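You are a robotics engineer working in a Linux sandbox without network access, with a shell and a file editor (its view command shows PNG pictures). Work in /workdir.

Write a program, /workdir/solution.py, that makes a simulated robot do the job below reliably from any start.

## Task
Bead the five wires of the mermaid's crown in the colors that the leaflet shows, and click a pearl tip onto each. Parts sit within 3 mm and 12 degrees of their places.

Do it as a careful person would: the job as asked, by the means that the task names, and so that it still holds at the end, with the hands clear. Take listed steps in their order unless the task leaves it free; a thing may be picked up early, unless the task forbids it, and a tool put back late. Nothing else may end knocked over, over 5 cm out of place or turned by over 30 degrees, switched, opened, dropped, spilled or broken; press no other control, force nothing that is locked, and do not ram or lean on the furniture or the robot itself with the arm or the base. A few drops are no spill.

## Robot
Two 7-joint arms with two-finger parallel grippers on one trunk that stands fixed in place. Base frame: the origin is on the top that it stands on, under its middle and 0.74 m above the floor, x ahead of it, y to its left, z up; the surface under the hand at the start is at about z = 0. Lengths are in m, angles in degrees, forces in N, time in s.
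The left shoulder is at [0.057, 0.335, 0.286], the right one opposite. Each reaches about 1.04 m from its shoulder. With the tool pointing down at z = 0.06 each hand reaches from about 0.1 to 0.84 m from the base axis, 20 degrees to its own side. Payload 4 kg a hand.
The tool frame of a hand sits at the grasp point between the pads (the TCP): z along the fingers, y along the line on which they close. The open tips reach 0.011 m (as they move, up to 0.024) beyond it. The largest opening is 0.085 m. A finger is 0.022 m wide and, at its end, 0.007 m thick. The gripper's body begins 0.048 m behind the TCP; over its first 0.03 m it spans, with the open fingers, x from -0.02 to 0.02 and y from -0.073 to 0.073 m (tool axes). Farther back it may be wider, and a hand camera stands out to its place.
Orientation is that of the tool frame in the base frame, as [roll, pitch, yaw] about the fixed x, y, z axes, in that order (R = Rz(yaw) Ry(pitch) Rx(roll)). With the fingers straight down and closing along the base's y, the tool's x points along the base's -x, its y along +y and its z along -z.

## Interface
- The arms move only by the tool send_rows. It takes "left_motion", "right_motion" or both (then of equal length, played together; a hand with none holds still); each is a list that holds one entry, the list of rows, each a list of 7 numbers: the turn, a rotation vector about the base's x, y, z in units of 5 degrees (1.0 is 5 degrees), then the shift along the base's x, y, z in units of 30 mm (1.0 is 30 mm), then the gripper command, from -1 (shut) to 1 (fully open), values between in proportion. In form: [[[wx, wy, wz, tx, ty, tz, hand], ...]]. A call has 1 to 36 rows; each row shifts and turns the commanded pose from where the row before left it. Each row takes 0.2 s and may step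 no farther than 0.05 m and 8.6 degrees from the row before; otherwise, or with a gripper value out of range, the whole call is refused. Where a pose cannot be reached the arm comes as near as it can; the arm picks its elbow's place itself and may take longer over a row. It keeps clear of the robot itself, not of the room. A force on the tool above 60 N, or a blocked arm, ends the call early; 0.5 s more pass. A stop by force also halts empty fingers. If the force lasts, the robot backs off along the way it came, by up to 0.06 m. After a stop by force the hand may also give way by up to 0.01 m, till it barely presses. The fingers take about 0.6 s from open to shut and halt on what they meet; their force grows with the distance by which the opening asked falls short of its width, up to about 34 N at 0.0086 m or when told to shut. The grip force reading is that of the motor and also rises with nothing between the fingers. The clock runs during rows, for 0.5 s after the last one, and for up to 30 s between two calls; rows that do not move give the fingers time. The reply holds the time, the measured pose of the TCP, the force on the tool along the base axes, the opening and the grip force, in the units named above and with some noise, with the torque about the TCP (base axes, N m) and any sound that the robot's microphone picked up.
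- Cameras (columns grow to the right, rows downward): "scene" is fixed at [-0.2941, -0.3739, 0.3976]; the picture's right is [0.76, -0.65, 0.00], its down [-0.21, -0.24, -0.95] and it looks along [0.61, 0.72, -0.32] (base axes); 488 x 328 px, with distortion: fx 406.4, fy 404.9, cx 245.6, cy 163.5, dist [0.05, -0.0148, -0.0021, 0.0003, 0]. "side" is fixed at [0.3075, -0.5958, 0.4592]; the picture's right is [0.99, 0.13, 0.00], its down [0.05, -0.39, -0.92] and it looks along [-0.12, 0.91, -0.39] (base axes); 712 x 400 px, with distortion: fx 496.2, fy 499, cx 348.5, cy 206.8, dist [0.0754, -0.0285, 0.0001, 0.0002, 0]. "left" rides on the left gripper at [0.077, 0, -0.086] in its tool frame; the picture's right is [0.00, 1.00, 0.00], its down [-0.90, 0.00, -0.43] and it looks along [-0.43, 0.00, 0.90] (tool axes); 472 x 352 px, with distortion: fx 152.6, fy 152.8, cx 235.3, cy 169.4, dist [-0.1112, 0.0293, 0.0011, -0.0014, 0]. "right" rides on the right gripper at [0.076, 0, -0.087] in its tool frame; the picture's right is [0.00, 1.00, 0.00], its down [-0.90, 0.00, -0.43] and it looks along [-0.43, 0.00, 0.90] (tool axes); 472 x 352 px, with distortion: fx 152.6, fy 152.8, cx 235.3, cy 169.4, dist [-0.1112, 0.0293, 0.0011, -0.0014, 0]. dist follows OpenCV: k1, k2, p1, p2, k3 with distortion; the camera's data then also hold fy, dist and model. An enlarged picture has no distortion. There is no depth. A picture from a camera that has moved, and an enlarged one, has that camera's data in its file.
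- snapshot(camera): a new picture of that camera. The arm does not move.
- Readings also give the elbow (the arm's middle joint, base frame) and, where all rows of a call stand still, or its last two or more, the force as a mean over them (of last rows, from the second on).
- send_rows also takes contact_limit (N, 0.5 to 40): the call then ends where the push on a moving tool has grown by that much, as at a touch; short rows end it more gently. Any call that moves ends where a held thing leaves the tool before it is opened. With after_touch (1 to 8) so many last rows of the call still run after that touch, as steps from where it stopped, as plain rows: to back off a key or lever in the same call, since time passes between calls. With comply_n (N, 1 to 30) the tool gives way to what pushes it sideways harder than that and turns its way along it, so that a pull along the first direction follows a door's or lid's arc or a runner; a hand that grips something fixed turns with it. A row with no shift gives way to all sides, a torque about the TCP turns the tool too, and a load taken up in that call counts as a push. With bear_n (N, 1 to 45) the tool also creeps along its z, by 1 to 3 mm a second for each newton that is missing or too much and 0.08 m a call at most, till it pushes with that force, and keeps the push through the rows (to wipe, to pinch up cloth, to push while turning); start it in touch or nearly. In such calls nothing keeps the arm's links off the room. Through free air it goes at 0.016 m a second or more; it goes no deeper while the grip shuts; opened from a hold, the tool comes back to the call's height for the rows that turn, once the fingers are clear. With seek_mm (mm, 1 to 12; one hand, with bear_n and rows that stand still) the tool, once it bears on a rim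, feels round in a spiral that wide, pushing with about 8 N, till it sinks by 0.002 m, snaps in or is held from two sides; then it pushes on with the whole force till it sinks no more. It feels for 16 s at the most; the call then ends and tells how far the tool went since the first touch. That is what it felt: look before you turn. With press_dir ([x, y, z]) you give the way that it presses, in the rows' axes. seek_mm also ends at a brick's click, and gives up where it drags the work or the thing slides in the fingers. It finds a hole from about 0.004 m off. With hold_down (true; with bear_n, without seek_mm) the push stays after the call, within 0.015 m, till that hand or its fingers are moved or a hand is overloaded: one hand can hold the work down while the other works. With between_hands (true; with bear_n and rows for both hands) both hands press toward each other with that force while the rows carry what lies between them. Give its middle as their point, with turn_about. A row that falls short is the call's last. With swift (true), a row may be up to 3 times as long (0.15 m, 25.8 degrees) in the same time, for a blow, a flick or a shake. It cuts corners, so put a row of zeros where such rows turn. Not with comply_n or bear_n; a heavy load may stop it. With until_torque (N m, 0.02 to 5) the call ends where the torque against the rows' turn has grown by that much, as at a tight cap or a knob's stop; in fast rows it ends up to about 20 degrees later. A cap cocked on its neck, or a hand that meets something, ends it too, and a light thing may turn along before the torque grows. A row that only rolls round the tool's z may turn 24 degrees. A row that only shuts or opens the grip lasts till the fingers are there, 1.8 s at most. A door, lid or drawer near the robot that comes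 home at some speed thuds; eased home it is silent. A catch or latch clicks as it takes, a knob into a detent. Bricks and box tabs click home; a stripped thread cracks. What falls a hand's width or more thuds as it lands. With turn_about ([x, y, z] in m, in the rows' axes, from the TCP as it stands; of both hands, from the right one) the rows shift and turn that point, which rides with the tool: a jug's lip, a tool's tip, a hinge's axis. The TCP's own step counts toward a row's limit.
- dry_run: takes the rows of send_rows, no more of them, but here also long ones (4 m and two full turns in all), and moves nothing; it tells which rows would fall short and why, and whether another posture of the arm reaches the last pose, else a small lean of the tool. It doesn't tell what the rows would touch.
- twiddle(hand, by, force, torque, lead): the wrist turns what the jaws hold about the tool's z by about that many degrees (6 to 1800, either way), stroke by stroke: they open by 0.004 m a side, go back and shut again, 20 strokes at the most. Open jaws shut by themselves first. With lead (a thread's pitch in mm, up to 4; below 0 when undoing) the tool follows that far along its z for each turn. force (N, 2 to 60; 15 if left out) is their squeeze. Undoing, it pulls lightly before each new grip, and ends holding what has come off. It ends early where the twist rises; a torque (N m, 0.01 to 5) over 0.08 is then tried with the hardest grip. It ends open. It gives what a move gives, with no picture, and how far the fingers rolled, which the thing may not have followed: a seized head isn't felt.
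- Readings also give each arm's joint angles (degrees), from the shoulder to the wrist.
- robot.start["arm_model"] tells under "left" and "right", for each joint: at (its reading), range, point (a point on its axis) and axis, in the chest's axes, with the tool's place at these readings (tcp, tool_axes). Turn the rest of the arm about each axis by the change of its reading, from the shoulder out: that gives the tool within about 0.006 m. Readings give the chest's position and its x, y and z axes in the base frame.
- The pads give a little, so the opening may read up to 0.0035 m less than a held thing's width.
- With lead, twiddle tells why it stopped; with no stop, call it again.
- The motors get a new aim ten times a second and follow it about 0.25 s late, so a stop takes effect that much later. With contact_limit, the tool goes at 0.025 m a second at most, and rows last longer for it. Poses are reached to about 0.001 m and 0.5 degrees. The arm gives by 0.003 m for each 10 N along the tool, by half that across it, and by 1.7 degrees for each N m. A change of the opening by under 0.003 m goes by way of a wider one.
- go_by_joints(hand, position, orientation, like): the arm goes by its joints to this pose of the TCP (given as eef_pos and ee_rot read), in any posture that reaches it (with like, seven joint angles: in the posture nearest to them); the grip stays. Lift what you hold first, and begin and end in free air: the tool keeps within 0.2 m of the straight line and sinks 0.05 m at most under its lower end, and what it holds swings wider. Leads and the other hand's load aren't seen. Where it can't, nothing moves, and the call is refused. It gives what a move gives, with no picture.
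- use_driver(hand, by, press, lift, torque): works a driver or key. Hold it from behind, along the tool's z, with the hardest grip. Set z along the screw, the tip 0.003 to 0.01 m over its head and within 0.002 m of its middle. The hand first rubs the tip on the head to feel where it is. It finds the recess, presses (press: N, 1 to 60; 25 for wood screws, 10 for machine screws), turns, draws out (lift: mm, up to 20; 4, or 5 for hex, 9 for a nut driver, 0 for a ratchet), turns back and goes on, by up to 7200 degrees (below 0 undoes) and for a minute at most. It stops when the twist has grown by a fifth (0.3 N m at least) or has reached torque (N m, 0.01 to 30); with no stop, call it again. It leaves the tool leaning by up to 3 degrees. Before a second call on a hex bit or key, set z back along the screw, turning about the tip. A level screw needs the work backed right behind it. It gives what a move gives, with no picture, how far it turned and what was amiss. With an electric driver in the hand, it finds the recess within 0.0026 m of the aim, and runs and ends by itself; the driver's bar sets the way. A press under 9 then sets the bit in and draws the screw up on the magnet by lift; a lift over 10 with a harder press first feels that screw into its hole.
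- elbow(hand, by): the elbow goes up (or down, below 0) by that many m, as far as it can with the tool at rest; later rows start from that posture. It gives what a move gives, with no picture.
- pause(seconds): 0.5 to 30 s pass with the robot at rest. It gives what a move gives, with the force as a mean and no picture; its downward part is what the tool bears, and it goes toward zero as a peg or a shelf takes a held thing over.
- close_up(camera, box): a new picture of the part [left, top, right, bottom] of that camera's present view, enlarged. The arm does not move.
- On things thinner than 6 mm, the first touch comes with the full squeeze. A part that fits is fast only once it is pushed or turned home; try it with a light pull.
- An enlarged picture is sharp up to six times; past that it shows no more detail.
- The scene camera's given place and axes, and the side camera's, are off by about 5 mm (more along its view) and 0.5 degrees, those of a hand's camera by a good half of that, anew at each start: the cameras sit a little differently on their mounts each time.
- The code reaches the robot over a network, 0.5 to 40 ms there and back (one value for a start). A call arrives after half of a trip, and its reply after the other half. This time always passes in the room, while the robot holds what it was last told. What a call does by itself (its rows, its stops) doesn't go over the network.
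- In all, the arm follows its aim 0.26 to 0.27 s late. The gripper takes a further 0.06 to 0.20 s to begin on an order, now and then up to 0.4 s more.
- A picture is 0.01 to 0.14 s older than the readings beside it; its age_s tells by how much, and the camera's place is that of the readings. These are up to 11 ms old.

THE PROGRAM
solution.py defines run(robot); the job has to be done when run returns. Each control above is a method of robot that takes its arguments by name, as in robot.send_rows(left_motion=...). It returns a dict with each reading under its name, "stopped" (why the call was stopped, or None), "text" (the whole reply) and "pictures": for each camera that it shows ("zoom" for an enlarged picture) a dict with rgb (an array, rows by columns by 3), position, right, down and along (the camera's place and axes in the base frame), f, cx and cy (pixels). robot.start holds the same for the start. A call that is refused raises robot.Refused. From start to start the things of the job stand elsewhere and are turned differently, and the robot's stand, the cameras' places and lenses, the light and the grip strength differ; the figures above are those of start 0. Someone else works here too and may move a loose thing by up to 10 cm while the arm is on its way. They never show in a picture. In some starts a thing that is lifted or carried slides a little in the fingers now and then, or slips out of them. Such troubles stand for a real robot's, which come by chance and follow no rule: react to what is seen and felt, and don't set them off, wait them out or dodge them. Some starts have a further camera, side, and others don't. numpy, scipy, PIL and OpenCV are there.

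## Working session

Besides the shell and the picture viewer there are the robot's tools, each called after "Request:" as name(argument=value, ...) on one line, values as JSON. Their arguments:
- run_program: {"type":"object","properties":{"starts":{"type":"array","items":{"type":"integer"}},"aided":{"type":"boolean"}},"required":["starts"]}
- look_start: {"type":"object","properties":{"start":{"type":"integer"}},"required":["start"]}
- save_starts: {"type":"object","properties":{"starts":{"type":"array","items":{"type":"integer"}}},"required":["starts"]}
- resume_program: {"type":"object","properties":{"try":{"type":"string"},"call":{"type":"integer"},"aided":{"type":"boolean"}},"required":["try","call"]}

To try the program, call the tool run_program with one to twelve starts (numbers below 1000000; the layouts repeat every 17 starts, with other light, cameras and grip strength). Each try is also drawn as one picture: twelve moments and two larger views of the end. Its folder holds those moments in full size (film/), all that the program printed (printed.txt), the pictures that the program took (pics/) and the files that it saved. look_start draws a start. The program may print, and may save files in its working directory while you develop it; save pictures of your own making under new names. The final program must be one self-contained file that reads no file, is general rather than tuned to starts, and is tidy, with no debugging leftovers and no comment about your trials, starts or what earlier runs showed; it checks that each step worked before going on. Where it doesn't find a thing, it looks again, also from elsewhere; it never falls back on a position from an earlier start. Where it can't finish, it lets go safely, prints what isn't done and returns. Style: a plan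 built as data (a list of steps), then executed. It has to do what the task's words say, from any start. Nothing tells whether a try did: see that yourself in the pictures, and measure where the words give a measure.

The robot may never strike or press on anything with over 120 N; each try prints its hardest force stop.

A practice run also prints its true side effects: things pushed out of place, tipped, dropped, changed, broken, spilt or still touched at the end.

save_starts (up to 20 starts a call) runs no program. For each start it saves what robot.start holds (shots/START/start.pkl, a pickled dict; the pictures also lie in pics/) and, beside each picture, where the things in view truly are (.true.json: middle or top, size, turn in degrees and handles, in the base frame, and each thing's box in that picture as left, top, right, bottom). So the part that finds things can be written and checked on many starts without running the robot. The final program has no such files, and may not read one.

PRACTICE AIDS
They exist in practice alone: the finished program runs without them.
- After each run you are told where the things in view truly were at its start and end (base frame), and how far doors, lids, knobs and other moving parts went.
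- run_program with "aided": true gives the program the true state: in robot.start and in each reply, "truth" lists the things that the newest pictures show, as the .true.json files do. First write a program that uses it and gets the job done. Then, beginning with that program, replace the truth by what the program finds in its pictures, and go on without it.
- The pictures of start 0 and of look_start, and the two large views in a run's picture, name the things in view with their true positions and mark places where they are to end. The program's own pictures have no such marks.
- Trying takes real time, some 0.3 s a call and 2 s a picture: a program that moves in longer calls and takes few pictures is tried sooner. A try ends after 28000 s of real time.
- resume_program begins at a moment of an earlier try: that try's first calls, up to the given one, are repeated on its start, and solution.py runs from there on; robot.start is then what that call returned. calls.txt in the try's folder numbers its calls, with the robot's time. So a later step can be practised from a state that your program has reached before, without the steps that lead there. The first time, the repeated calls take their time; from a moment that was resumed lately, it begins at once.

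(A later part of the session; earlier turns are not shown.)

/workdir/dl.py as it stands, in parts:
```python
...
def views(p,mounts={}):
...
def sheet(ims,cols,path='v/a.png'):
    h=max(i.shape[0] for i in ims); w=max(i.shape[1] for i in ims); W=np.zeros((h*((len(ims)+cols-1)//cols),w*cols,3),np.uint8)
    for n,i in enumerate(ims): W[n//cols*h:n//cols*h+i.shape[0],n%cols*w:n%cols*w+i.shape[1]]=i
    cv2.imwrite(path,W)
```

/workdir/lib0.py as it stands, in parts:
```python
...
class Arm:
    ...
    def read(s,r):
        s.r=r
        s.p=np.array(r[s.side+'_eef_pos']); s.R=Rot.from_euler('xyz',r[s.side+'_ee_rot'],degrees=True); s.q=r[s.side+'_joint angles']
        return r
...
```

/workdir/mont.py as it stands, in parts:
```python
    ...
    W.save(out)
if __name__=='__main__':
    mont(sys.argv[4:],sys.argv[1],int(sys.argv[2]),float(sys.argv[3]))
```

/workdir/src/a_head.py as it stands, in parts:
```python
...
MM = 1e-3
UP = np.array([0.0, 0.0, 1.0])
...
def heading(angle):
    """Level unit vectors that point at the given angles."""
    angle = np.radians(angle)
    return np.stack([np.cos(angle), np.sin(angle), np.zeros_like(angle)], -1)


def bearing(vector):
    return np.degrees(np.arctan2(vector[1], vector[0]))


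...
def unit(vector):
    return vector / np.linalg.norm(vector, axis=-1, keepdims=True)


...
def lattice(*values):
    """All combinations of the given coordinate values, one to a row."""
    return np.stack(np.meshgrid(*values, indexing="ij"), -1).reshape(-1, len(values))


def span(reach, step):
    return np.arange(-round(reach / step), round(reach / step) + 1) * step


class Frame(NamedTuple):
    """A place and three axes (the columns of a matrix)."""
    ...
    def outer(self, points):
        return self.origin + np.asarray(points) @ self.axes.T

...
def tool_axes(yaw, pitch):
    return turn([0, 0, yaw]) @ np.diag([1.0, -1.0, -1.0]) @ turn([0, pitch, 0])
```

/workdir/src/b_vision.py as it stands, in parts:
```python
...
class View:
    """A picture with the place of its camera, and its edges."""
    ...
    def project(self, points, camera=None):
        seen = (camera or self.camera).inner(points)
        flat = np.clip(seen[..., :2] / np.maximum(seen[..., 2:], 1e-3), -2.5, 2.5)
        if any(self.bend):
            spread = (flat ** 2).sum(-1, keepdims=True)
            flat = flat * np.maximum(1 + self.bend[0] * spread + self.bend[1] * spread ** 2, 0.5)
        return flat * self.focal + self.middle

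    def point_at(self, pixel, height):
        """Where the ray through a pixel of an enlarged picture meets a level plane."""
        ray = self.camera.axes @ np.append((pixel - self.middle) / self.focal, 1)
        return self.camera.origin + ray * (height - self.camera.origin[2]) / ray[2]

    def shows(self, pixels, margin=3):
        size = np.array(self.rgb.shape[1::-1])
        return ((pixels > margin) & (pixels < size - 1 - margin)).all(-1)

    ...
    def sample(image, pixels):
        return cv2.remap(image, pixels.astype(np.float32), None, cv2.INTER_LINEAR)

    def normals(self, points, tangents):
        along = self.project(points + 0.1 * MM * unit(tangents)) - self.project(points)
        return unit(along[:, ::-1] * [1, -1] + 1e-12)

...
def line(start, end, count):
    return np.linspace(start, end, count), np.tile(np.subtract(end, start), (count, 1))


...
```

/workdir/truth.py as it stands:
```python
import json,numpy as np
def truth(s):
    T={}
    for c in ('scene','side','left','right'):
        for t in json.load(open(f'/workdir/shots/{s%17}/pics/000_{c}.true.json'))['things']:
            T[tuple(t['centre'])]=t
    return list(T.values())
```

View /workdir/v/a.png

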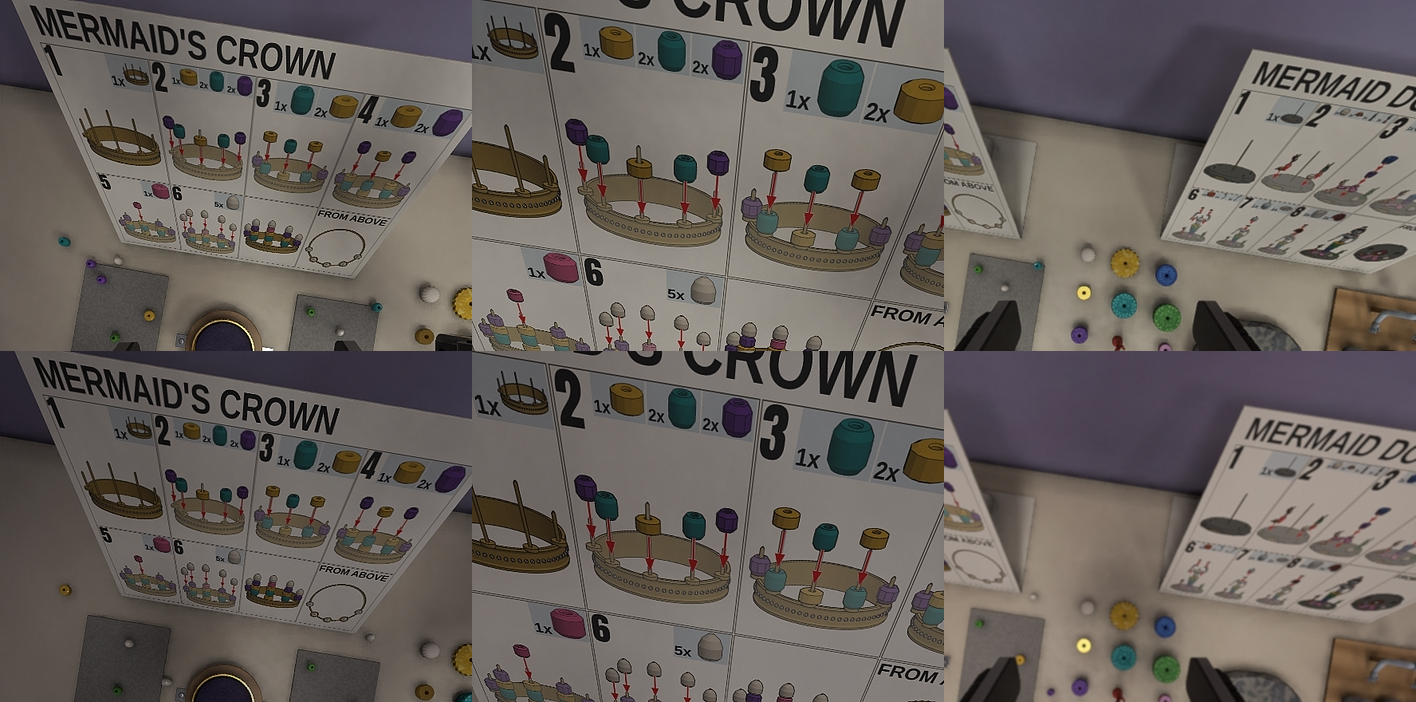

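```bash
cd /workdir && grep -h '^fit' runs/009_start*/out.txt; cat > t_leaf.py <<'EOF'
from dl import *
import re
def mount(s):
    l=[l for l in open(f'runs/009_start{s}/out.txt') if l.startswith('fit')][0]; m=np.array(re.findall(r'\[(.*?)\]',l)[1].split(),float); return m*([1e-3]*3+[1]*3)
if __name__=='__main__':
  ims=[]
  for s in (4,7):
    V,A,C=views(f'runs/009_start{s}',{'left':mount(s)})
    sift=cv2.SIFT_create(contrastThreshold=0.02); P=[]
    K=[sift.detectAndCompute(cv2.cvtColor(v.rgb,cv2.COLOR_RGB2GRAY),None) for v in V[:10]]
    for i,j in ((8,6),(8,7),(9,7),(9,6)):
        M=[m for m,n in cv2.BFMatcher().knnMatch(K[i][1],K[j][1],k=2) if m.distance<0.8*n.distance]
        for m in M:
            o=[V[i].camera.origin,V[j].camera.origin]; r=[unit(V[k].point_at(np.array(K[k][0][q].pt),0)-V[k].camera.origin) for k,q in ((i,m.queryIdx),(j,m.trainIdx))]
            t=np.linalg.lstsq(np.c_[r[0],-r[1]],o[1]-o[0],rcond=None)[0]; a,b=o[0]+t[0]*r[0],o[1]+t[1]*r[1]
            if np.linalg.norm(a-b)<0.002 and 0.02<a[2]<0.3: P.append((a+b)/2)
    P=np.array(P); w=np.ones(len(P))
    for k in range(20):
        c=np.linalg.lstsq(np.c_[P[:,:2],np.ones(len(P))]*w[:,None],P[:,2]*w,rcond=None)[0]; r=P[:,:2]@c[:2]+c[2]-P[:,2]; w=1/(1+(r/0.002)**2)
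    yaw=bearing(c); inc=np.degrees(np.arctan(np.hypot(*c[:2]))); cy=V[8].pose.y; o=np.array([-(c[2]+c[1]*cy)/c[0],cy,0])
    print(len(P),np.median(abs(r)),yaw,inc,o)
    up=heading(yaw)*np.cos(np.radians(inc))+UP*np.sin(np.radians(inc)); right=heading(yaw-90)
    u,w=np.meshgrid(np.arange(-0.24,0.24,0.0005),np.arange(0.31,-0.02,-0.0005)); X=o+u[...,None]*right+w[...,None]*up
    im=V[8].sample(np.ascontiguousarray(V[8].rgb[...,::-1]),V[8].project(X)); im=cv2.convertScaleAbs(im,alpha=1.5)
    for x in range(0,960,40): cv2.putText(im,str(x//2-240),(x,655),0,0.35,(0,0,255)); cv2.line(im,(x,635),(x,645),(0,0,255))
    for y in range(20,660,40): cv2.putText(im,str(310-y//2),(10,y),0,0.35,(0,0,255)); cv2.line(im,(0,y),(10,y),(0,0,255))
    ims.append(im)
  sheet(ims,2)
EOF
python3 t_leaf.py
```

```text
fit [326.302  215.4445  39.7709] 170.9237 0.8837 [ 1.251   4.3506 -1.3866  0.0437  0.2091  0.3001] 2.7832
fit [326.1251 215.4998  39.6351] 171.4162 0.9072 [-2.5327 -1.0149  1.1161  0.3739  0.524  -0.3023] 2.195
fit [326.2454 -67.3983  39.7936] 171.1289 0.8156 [ 1.6006  1.3681  2.4073  0.0266 -0.0133 -0.0659] 2.6264
fit [326.3134 215.5346  39.9172] 170.7567 0.8838 [ 2.636   0.8578 -1.1367  0.2004 -0.0152  0.4393] 2.6659
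fit [361.5077 180.0416  40.1837] 171.1448 0.8349 [-1.7182 -0.2833 -2.3661  0.104  -0.1236 -0.2305] 2.3242
fit [326.1637 -67.3572  39.9463] 170.6999 0.8402 [ 2.5211 -1.578  -5.8448 -0.3147  0.0671  0.2881] 3.1188
fit [326.2124 -67.4121  39.7822] 170.8022 0.8479 [ 0.5903  2.1378  0.049  -0.334   0.1169  0.2196] 2.9559
fit [326.1934 215.5837  39.9097] 170.9443 0.8676 [ 2.1752  2.8643  1.4688 -0.2305  0.0481 -0.118 ] 2.6146
fit [326.2954 -67.3912  40.0236] 170.9812 0.8538 [-3.4155  0.5481 -0.9642  0.0627  0.3621  0.2332] 2.8826
fit [326.2489 215.3554  40.0591] 171.2122 0.8325 [-1.1    -1.9145 -1.3443 -0.0191  0.0643 -0.189 ] 2.7597
9 0.022402978116881578 0.7845281910912523 56.55290714214255 [ 0.4725 -0.0965  0.    ]
7 0.00024093474216796418 -8.214951144772455 49.92832025898704 [ 0.449  -0.0986  0.    ]
```

View /workdir/v/a.png

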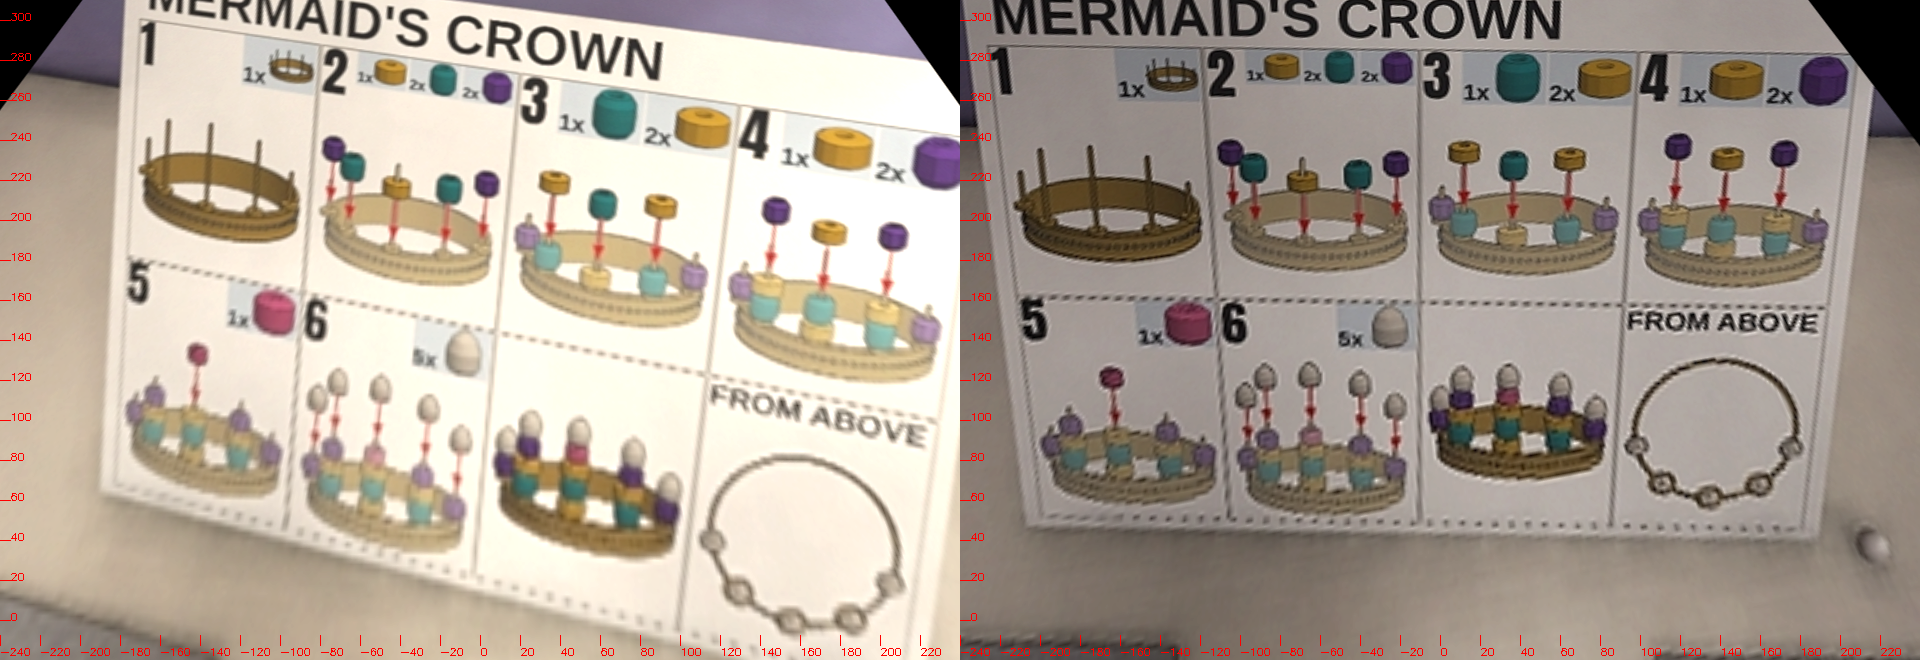

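```bash
cd /workdir && cat > t_leaf2.py <<'EOF'
from t_leaf import *
from scipy.optimize import least_squares
s=7; V,A,C=views(f'runs/009_start{s}',{'left':mount(s)}); v=V[8]
yaw,inc,o=-8.215,49.93,np.array([0.449,-0.0986,0]); up=heading(yaw)*np.cos(np.radians(inc))+UP*np.sin(np.radians(inc)); right=heading(yaw-90)
pts=np.array([(-207,46),(188,40),(-226,287),(208,283),(-119,286),(-10,285),(99,284),(-106,52),(-11,50),(85,48),(-212,162),(195,156)])*1e-3
uv=v.project(o+pts[:,:1]*right+pts[:,1:]*up)
def fr(p):
    up=heading(p[2])*np.cos(np.radians(p[3]))+UP*np.sin(np.radians(p[3])); r=heading(p[2]-90); return Frame(np.r_[p[:2],0.002],np.c_[r,up,np.cross(r,up)])
def model(p):
    W,c,lo,hi=p[4:]; return fr(p).outer([(-W,0,0),(W,0,0),(-2*c,hi,0),(2*c,hi,0),(-c,hi,0),(0,hi,0),(c,hi,0),(-c,lo,0),(0,lo,0),(c,lo,0),(-2*c,(lo+hi)/2,0),(2*c,(lo+hi)/2,0)])
r=least_squares(lambda p:(v.project(model(p))-uv).ravel(),[0.47,-0.09,-9,55,0.2,0.1,0.005,0.24]); print(r.x,abs(r.fun).max())
F=fr(r.x); u,w=np.meshgrid(np.arange(-0.24,0.24,0.0005),np.arange(0.31,-0.02,-0.0005)); X=F.outer(np.dstack([u,w,0*u])); ims=[]
for v in (V[8],V[10]):
    im=v.sample(np.ascontiguousarray(v.rgb[...,::-1]),v.project(X)); im=cv2.convertScaleAbs(im,alpha=1.7)
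    for x in range(0,960,40): cv2.putText(im,str(x//2-240),(x,655),0,0.35,(0,0,255)); cv2.line(im,(x,635),(x,645),(0,0,255))
    for y in range(20,660,40): cv2.putText(im,str(310-y//2),(10,y),0,0.35,(0,0,255)); cv2.line(im,(0,y),(10,y),(0,0,255))
    ims.append(im)
sheet(ims,2)
EOF
python3 t_leaf2.py
```

```text
[ 0.4825 -0.0922 -8.9411 59.8006  0.2109  0.1015  0.0084  0.271 ] 0.6577305057936655
```

View /workdir/v/a.png

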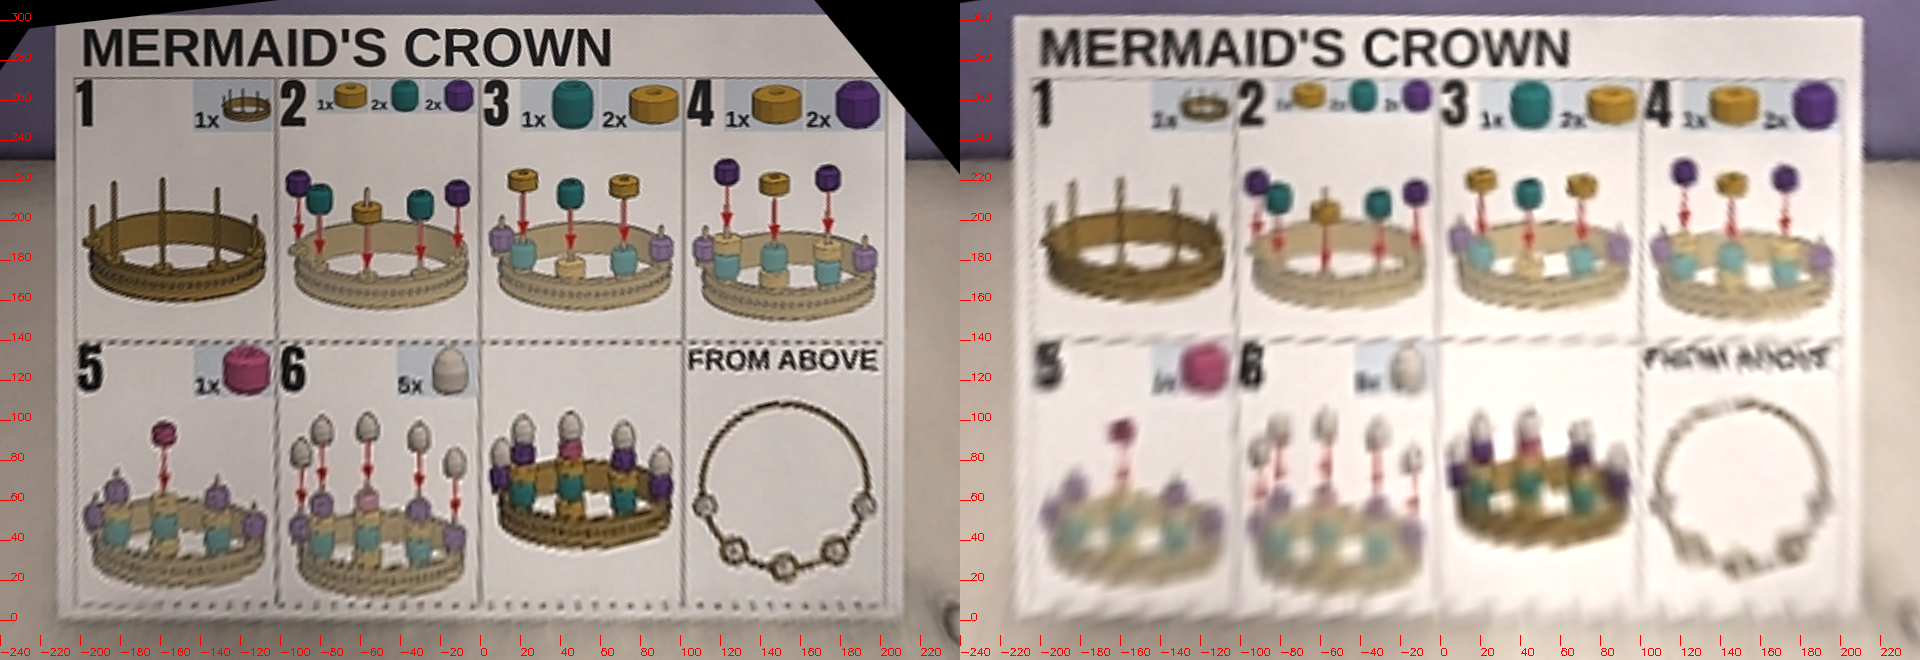

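```bash
cd /workdir
python3 - <<'EOF'
s=open('/workdir/src/b_vision.py').read()
s=s.replace('''    def normals(self, points, tangents):''','''    def levelled(self, height, cell):
        """The same picture as if taken straight down, with square cells on a level plane."""
        corners = lattice(*([0, size] for size in self.rgb.shape[1::-1]))
        plan = np.array([self.point_at(corner, height) - self.camera.origin for corner in corners])
        low, high = np.clip(plan.min(0), -0.5, 0.5), np.clip(plan.max(0), -0.5, 0.5)
        xs, ys = np.meshgrid(np.arange(low[0], high[0], cell), np.arange(high[1], low[1], -cell))
        pixels = self.project(self.camera.origin + np.dstack([xs, ys, np.full_like(xs, low[2])]))
        rgb = cv2.remap(self.rgb, pixels.astype(np.float32), None, cv2.INTER_LINEAR,
                        borderMode=cv2.BORDER_REPLICATE)
        picture = dict(rgb=rgb, f=-low[2] / cell, cx=-low[0] / cell, cy=high[1] / cell)
        return View(picture, Frame(self.camera.origin, tool_axes(0, 0))), self.shows(pixels)

    def normals(self, points, tangents):''')
open('/workdir/src/b_vision.py','w').write(s)
EOF
cat src/a_head.py src/b_vision.py src/c_crown.py src/e_arm.py > core.py; cat > t_det.py <<'EOF'
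from t_leaf import *
from truth import truth
import colorsys,collections
cell=0.7*MM
def rings(v):
    a,d=np.meshgrid(span(14*MM,cell),span(14*MM,cell)); r=np.hypot(a,d); th=2*np.arctan2(d,a); out=[]
    for R in np.arange(6,13.1,1)*MM:
        k=np.exp(-((r-R)/(0.6*MM))**2); k/=k.sum()
        out.append(cv2.filter2D(v.grain[...,0],-1,k*np.cos(th))+cv2.filter2D(v.grain[...,1],-1,k*np.sin(th)))
    return np.array(out)
st=collections.defaultdict(list); ims=[]
for s in (0,1,3,4,5,6,7,9,14,15):
    V,A,C=views(f'runs/009_start{s}',{'left':mount(s)}); T=[v for v in V if 4<v.zoom<4.4 and v.pose.z>0.3 and abs(v.pose.pitch)<5]
    for v in T:
        lv,ok=v.levelled(0.008,cell); R=rings(lv); best=R.max(0); ok=cv2.erode(ok.astype(np.uint8),np.ones((21,21)),borderValue=0)>0
        px=lv.rgb[ok].astype(float); white=np.median(px[px.sum(1)>np.percentile(px.sum(1),60)],0)
        pk=np.argwhere((best==cv2.dilate(best,np.ones((15,15))))&(best>0.25)&ok)
        P=np.array([lv.point_at(p[::-1],0.008) for p in pk]).reshape(-1,3); used=set()
        for t in truth(s):
            u=lv.project(np.array(t['centre'])); 
            if not lv.shows(u) or not ok[int(u[1]),int(u[0])]: continue
            d=np.linalg.norm(P[:,:2]-t['centre'][:2],axis=1) if len(P) else np.array([1]); k=np.argmin(d); n=t['name'].split()[0]
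            if d[k]>0.009: print('miss',s,v.side,v.call,n,t['centre']); continue
            y,x=pk[k]; c=np.median(lv.rgb[y-6:y+7,x-6:x+7].reshape(-1,3),0)
            h,sa,va=colorsys.rgb_to_hsv(*(c/white)); h2,s2,_=colorsys.rgb_to_hsv(*c)
            st[n].append((best[y,x],6+R[:,y,x].argmax(),h*360,sa,va,h2*360,s2,d[k]*1e3))
        if s==9:
            im=bgr(lv); 
            for y,x in pk: cv2.putText(im,'%d/%d'%(best[y,x]*100,6+R[:,y,x].argmax()),(x+10,y),0,0.4,(0,0,255)); cv2.circle(im,(x,y),2,(0,255,0),-1)
            ims.append(im)
for n,a in st.items(): a=np.array(a); print(n,len(a)); print(np.percentile(a,[0,10,50,100],axis=0).round(2))
sheet(ims,4)
EOF
python3 t_det.py
```

```text
miss 14 right 51 yellow [0.174, -0.11, 0.005]
miss 14 right 51 pink [0.125, -0.013, 0.006]
miss 14 right 54 purple [0.275, -0.252, 0.012]
miss 14 right 55 purple [0.275, -0.252, 0.012]
miss 14 right 55 yellow [0.219, 0.009, 0.005]
purple 57
[[  0.71   6.   259.18   0.49   0.49 264.     0.43   0.5 ]
 [  0.75   6.   260.81   0.53   0.54 271.78   0.46   1.16]
 [  0.82   9.   263.54   0.58   0.65 276.59   0.53   2.77]
 [  0.88  10.   267.09   0.62   1.11 294.71   0.59   6.61]]
teal 42
[[  0.69   6.   186.09   0.55   0.42 171.27   0.47   0.61]
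 [  0.75   7.   187.43   0.6    0.54 175.24   0.53   1.42]
 [  0.82  10.   189.15   0.68   0.67 180.     0.62   2.82]
 [  0.9   12.   193.11   0.76   0.94 186.52   0.72   7.56]]
pearl 59
[[  0.6    6.    10.51   0.02   0.43   0.     0.01   0.2 ]
 [  0.65   6.    34.56   0.02   0.52  19.22   0.1    1.29]
 [  0.73   6.   230.52   0.04   0.96  27.     0.17   2.33]
 [  0.91  10.   339.6    0.09   1.34  37.89   0.29   7.69]]
yellow 60
[[ 0.75  7.   41.57  0.16  0.76 34.88  0.33  0.37]
 [ 0.84  7.   43.89  0.36  0.93 37.55  0.46  1.02]
 [ 0.88  8.   45.43  0.66  1.03 40.24  0.73  2.11]
 [ 0.95 11.   52.2   0.74  1.32 45.12  0.79  8.5 ]]
pink 12
[[  0.72   6.   319.86   0.41   0.63 330.     0.46   0.72]
 [  0.74   6.   322.19   0.43   0.68 338.74   0.46   1.31]
 [  0.8    6.5  324.59   0.45   0.9  342.3    0.5    2.64]
 [  0.9   10.   330.97   0.49   1.15 347.67   0.56   6.07]]
```

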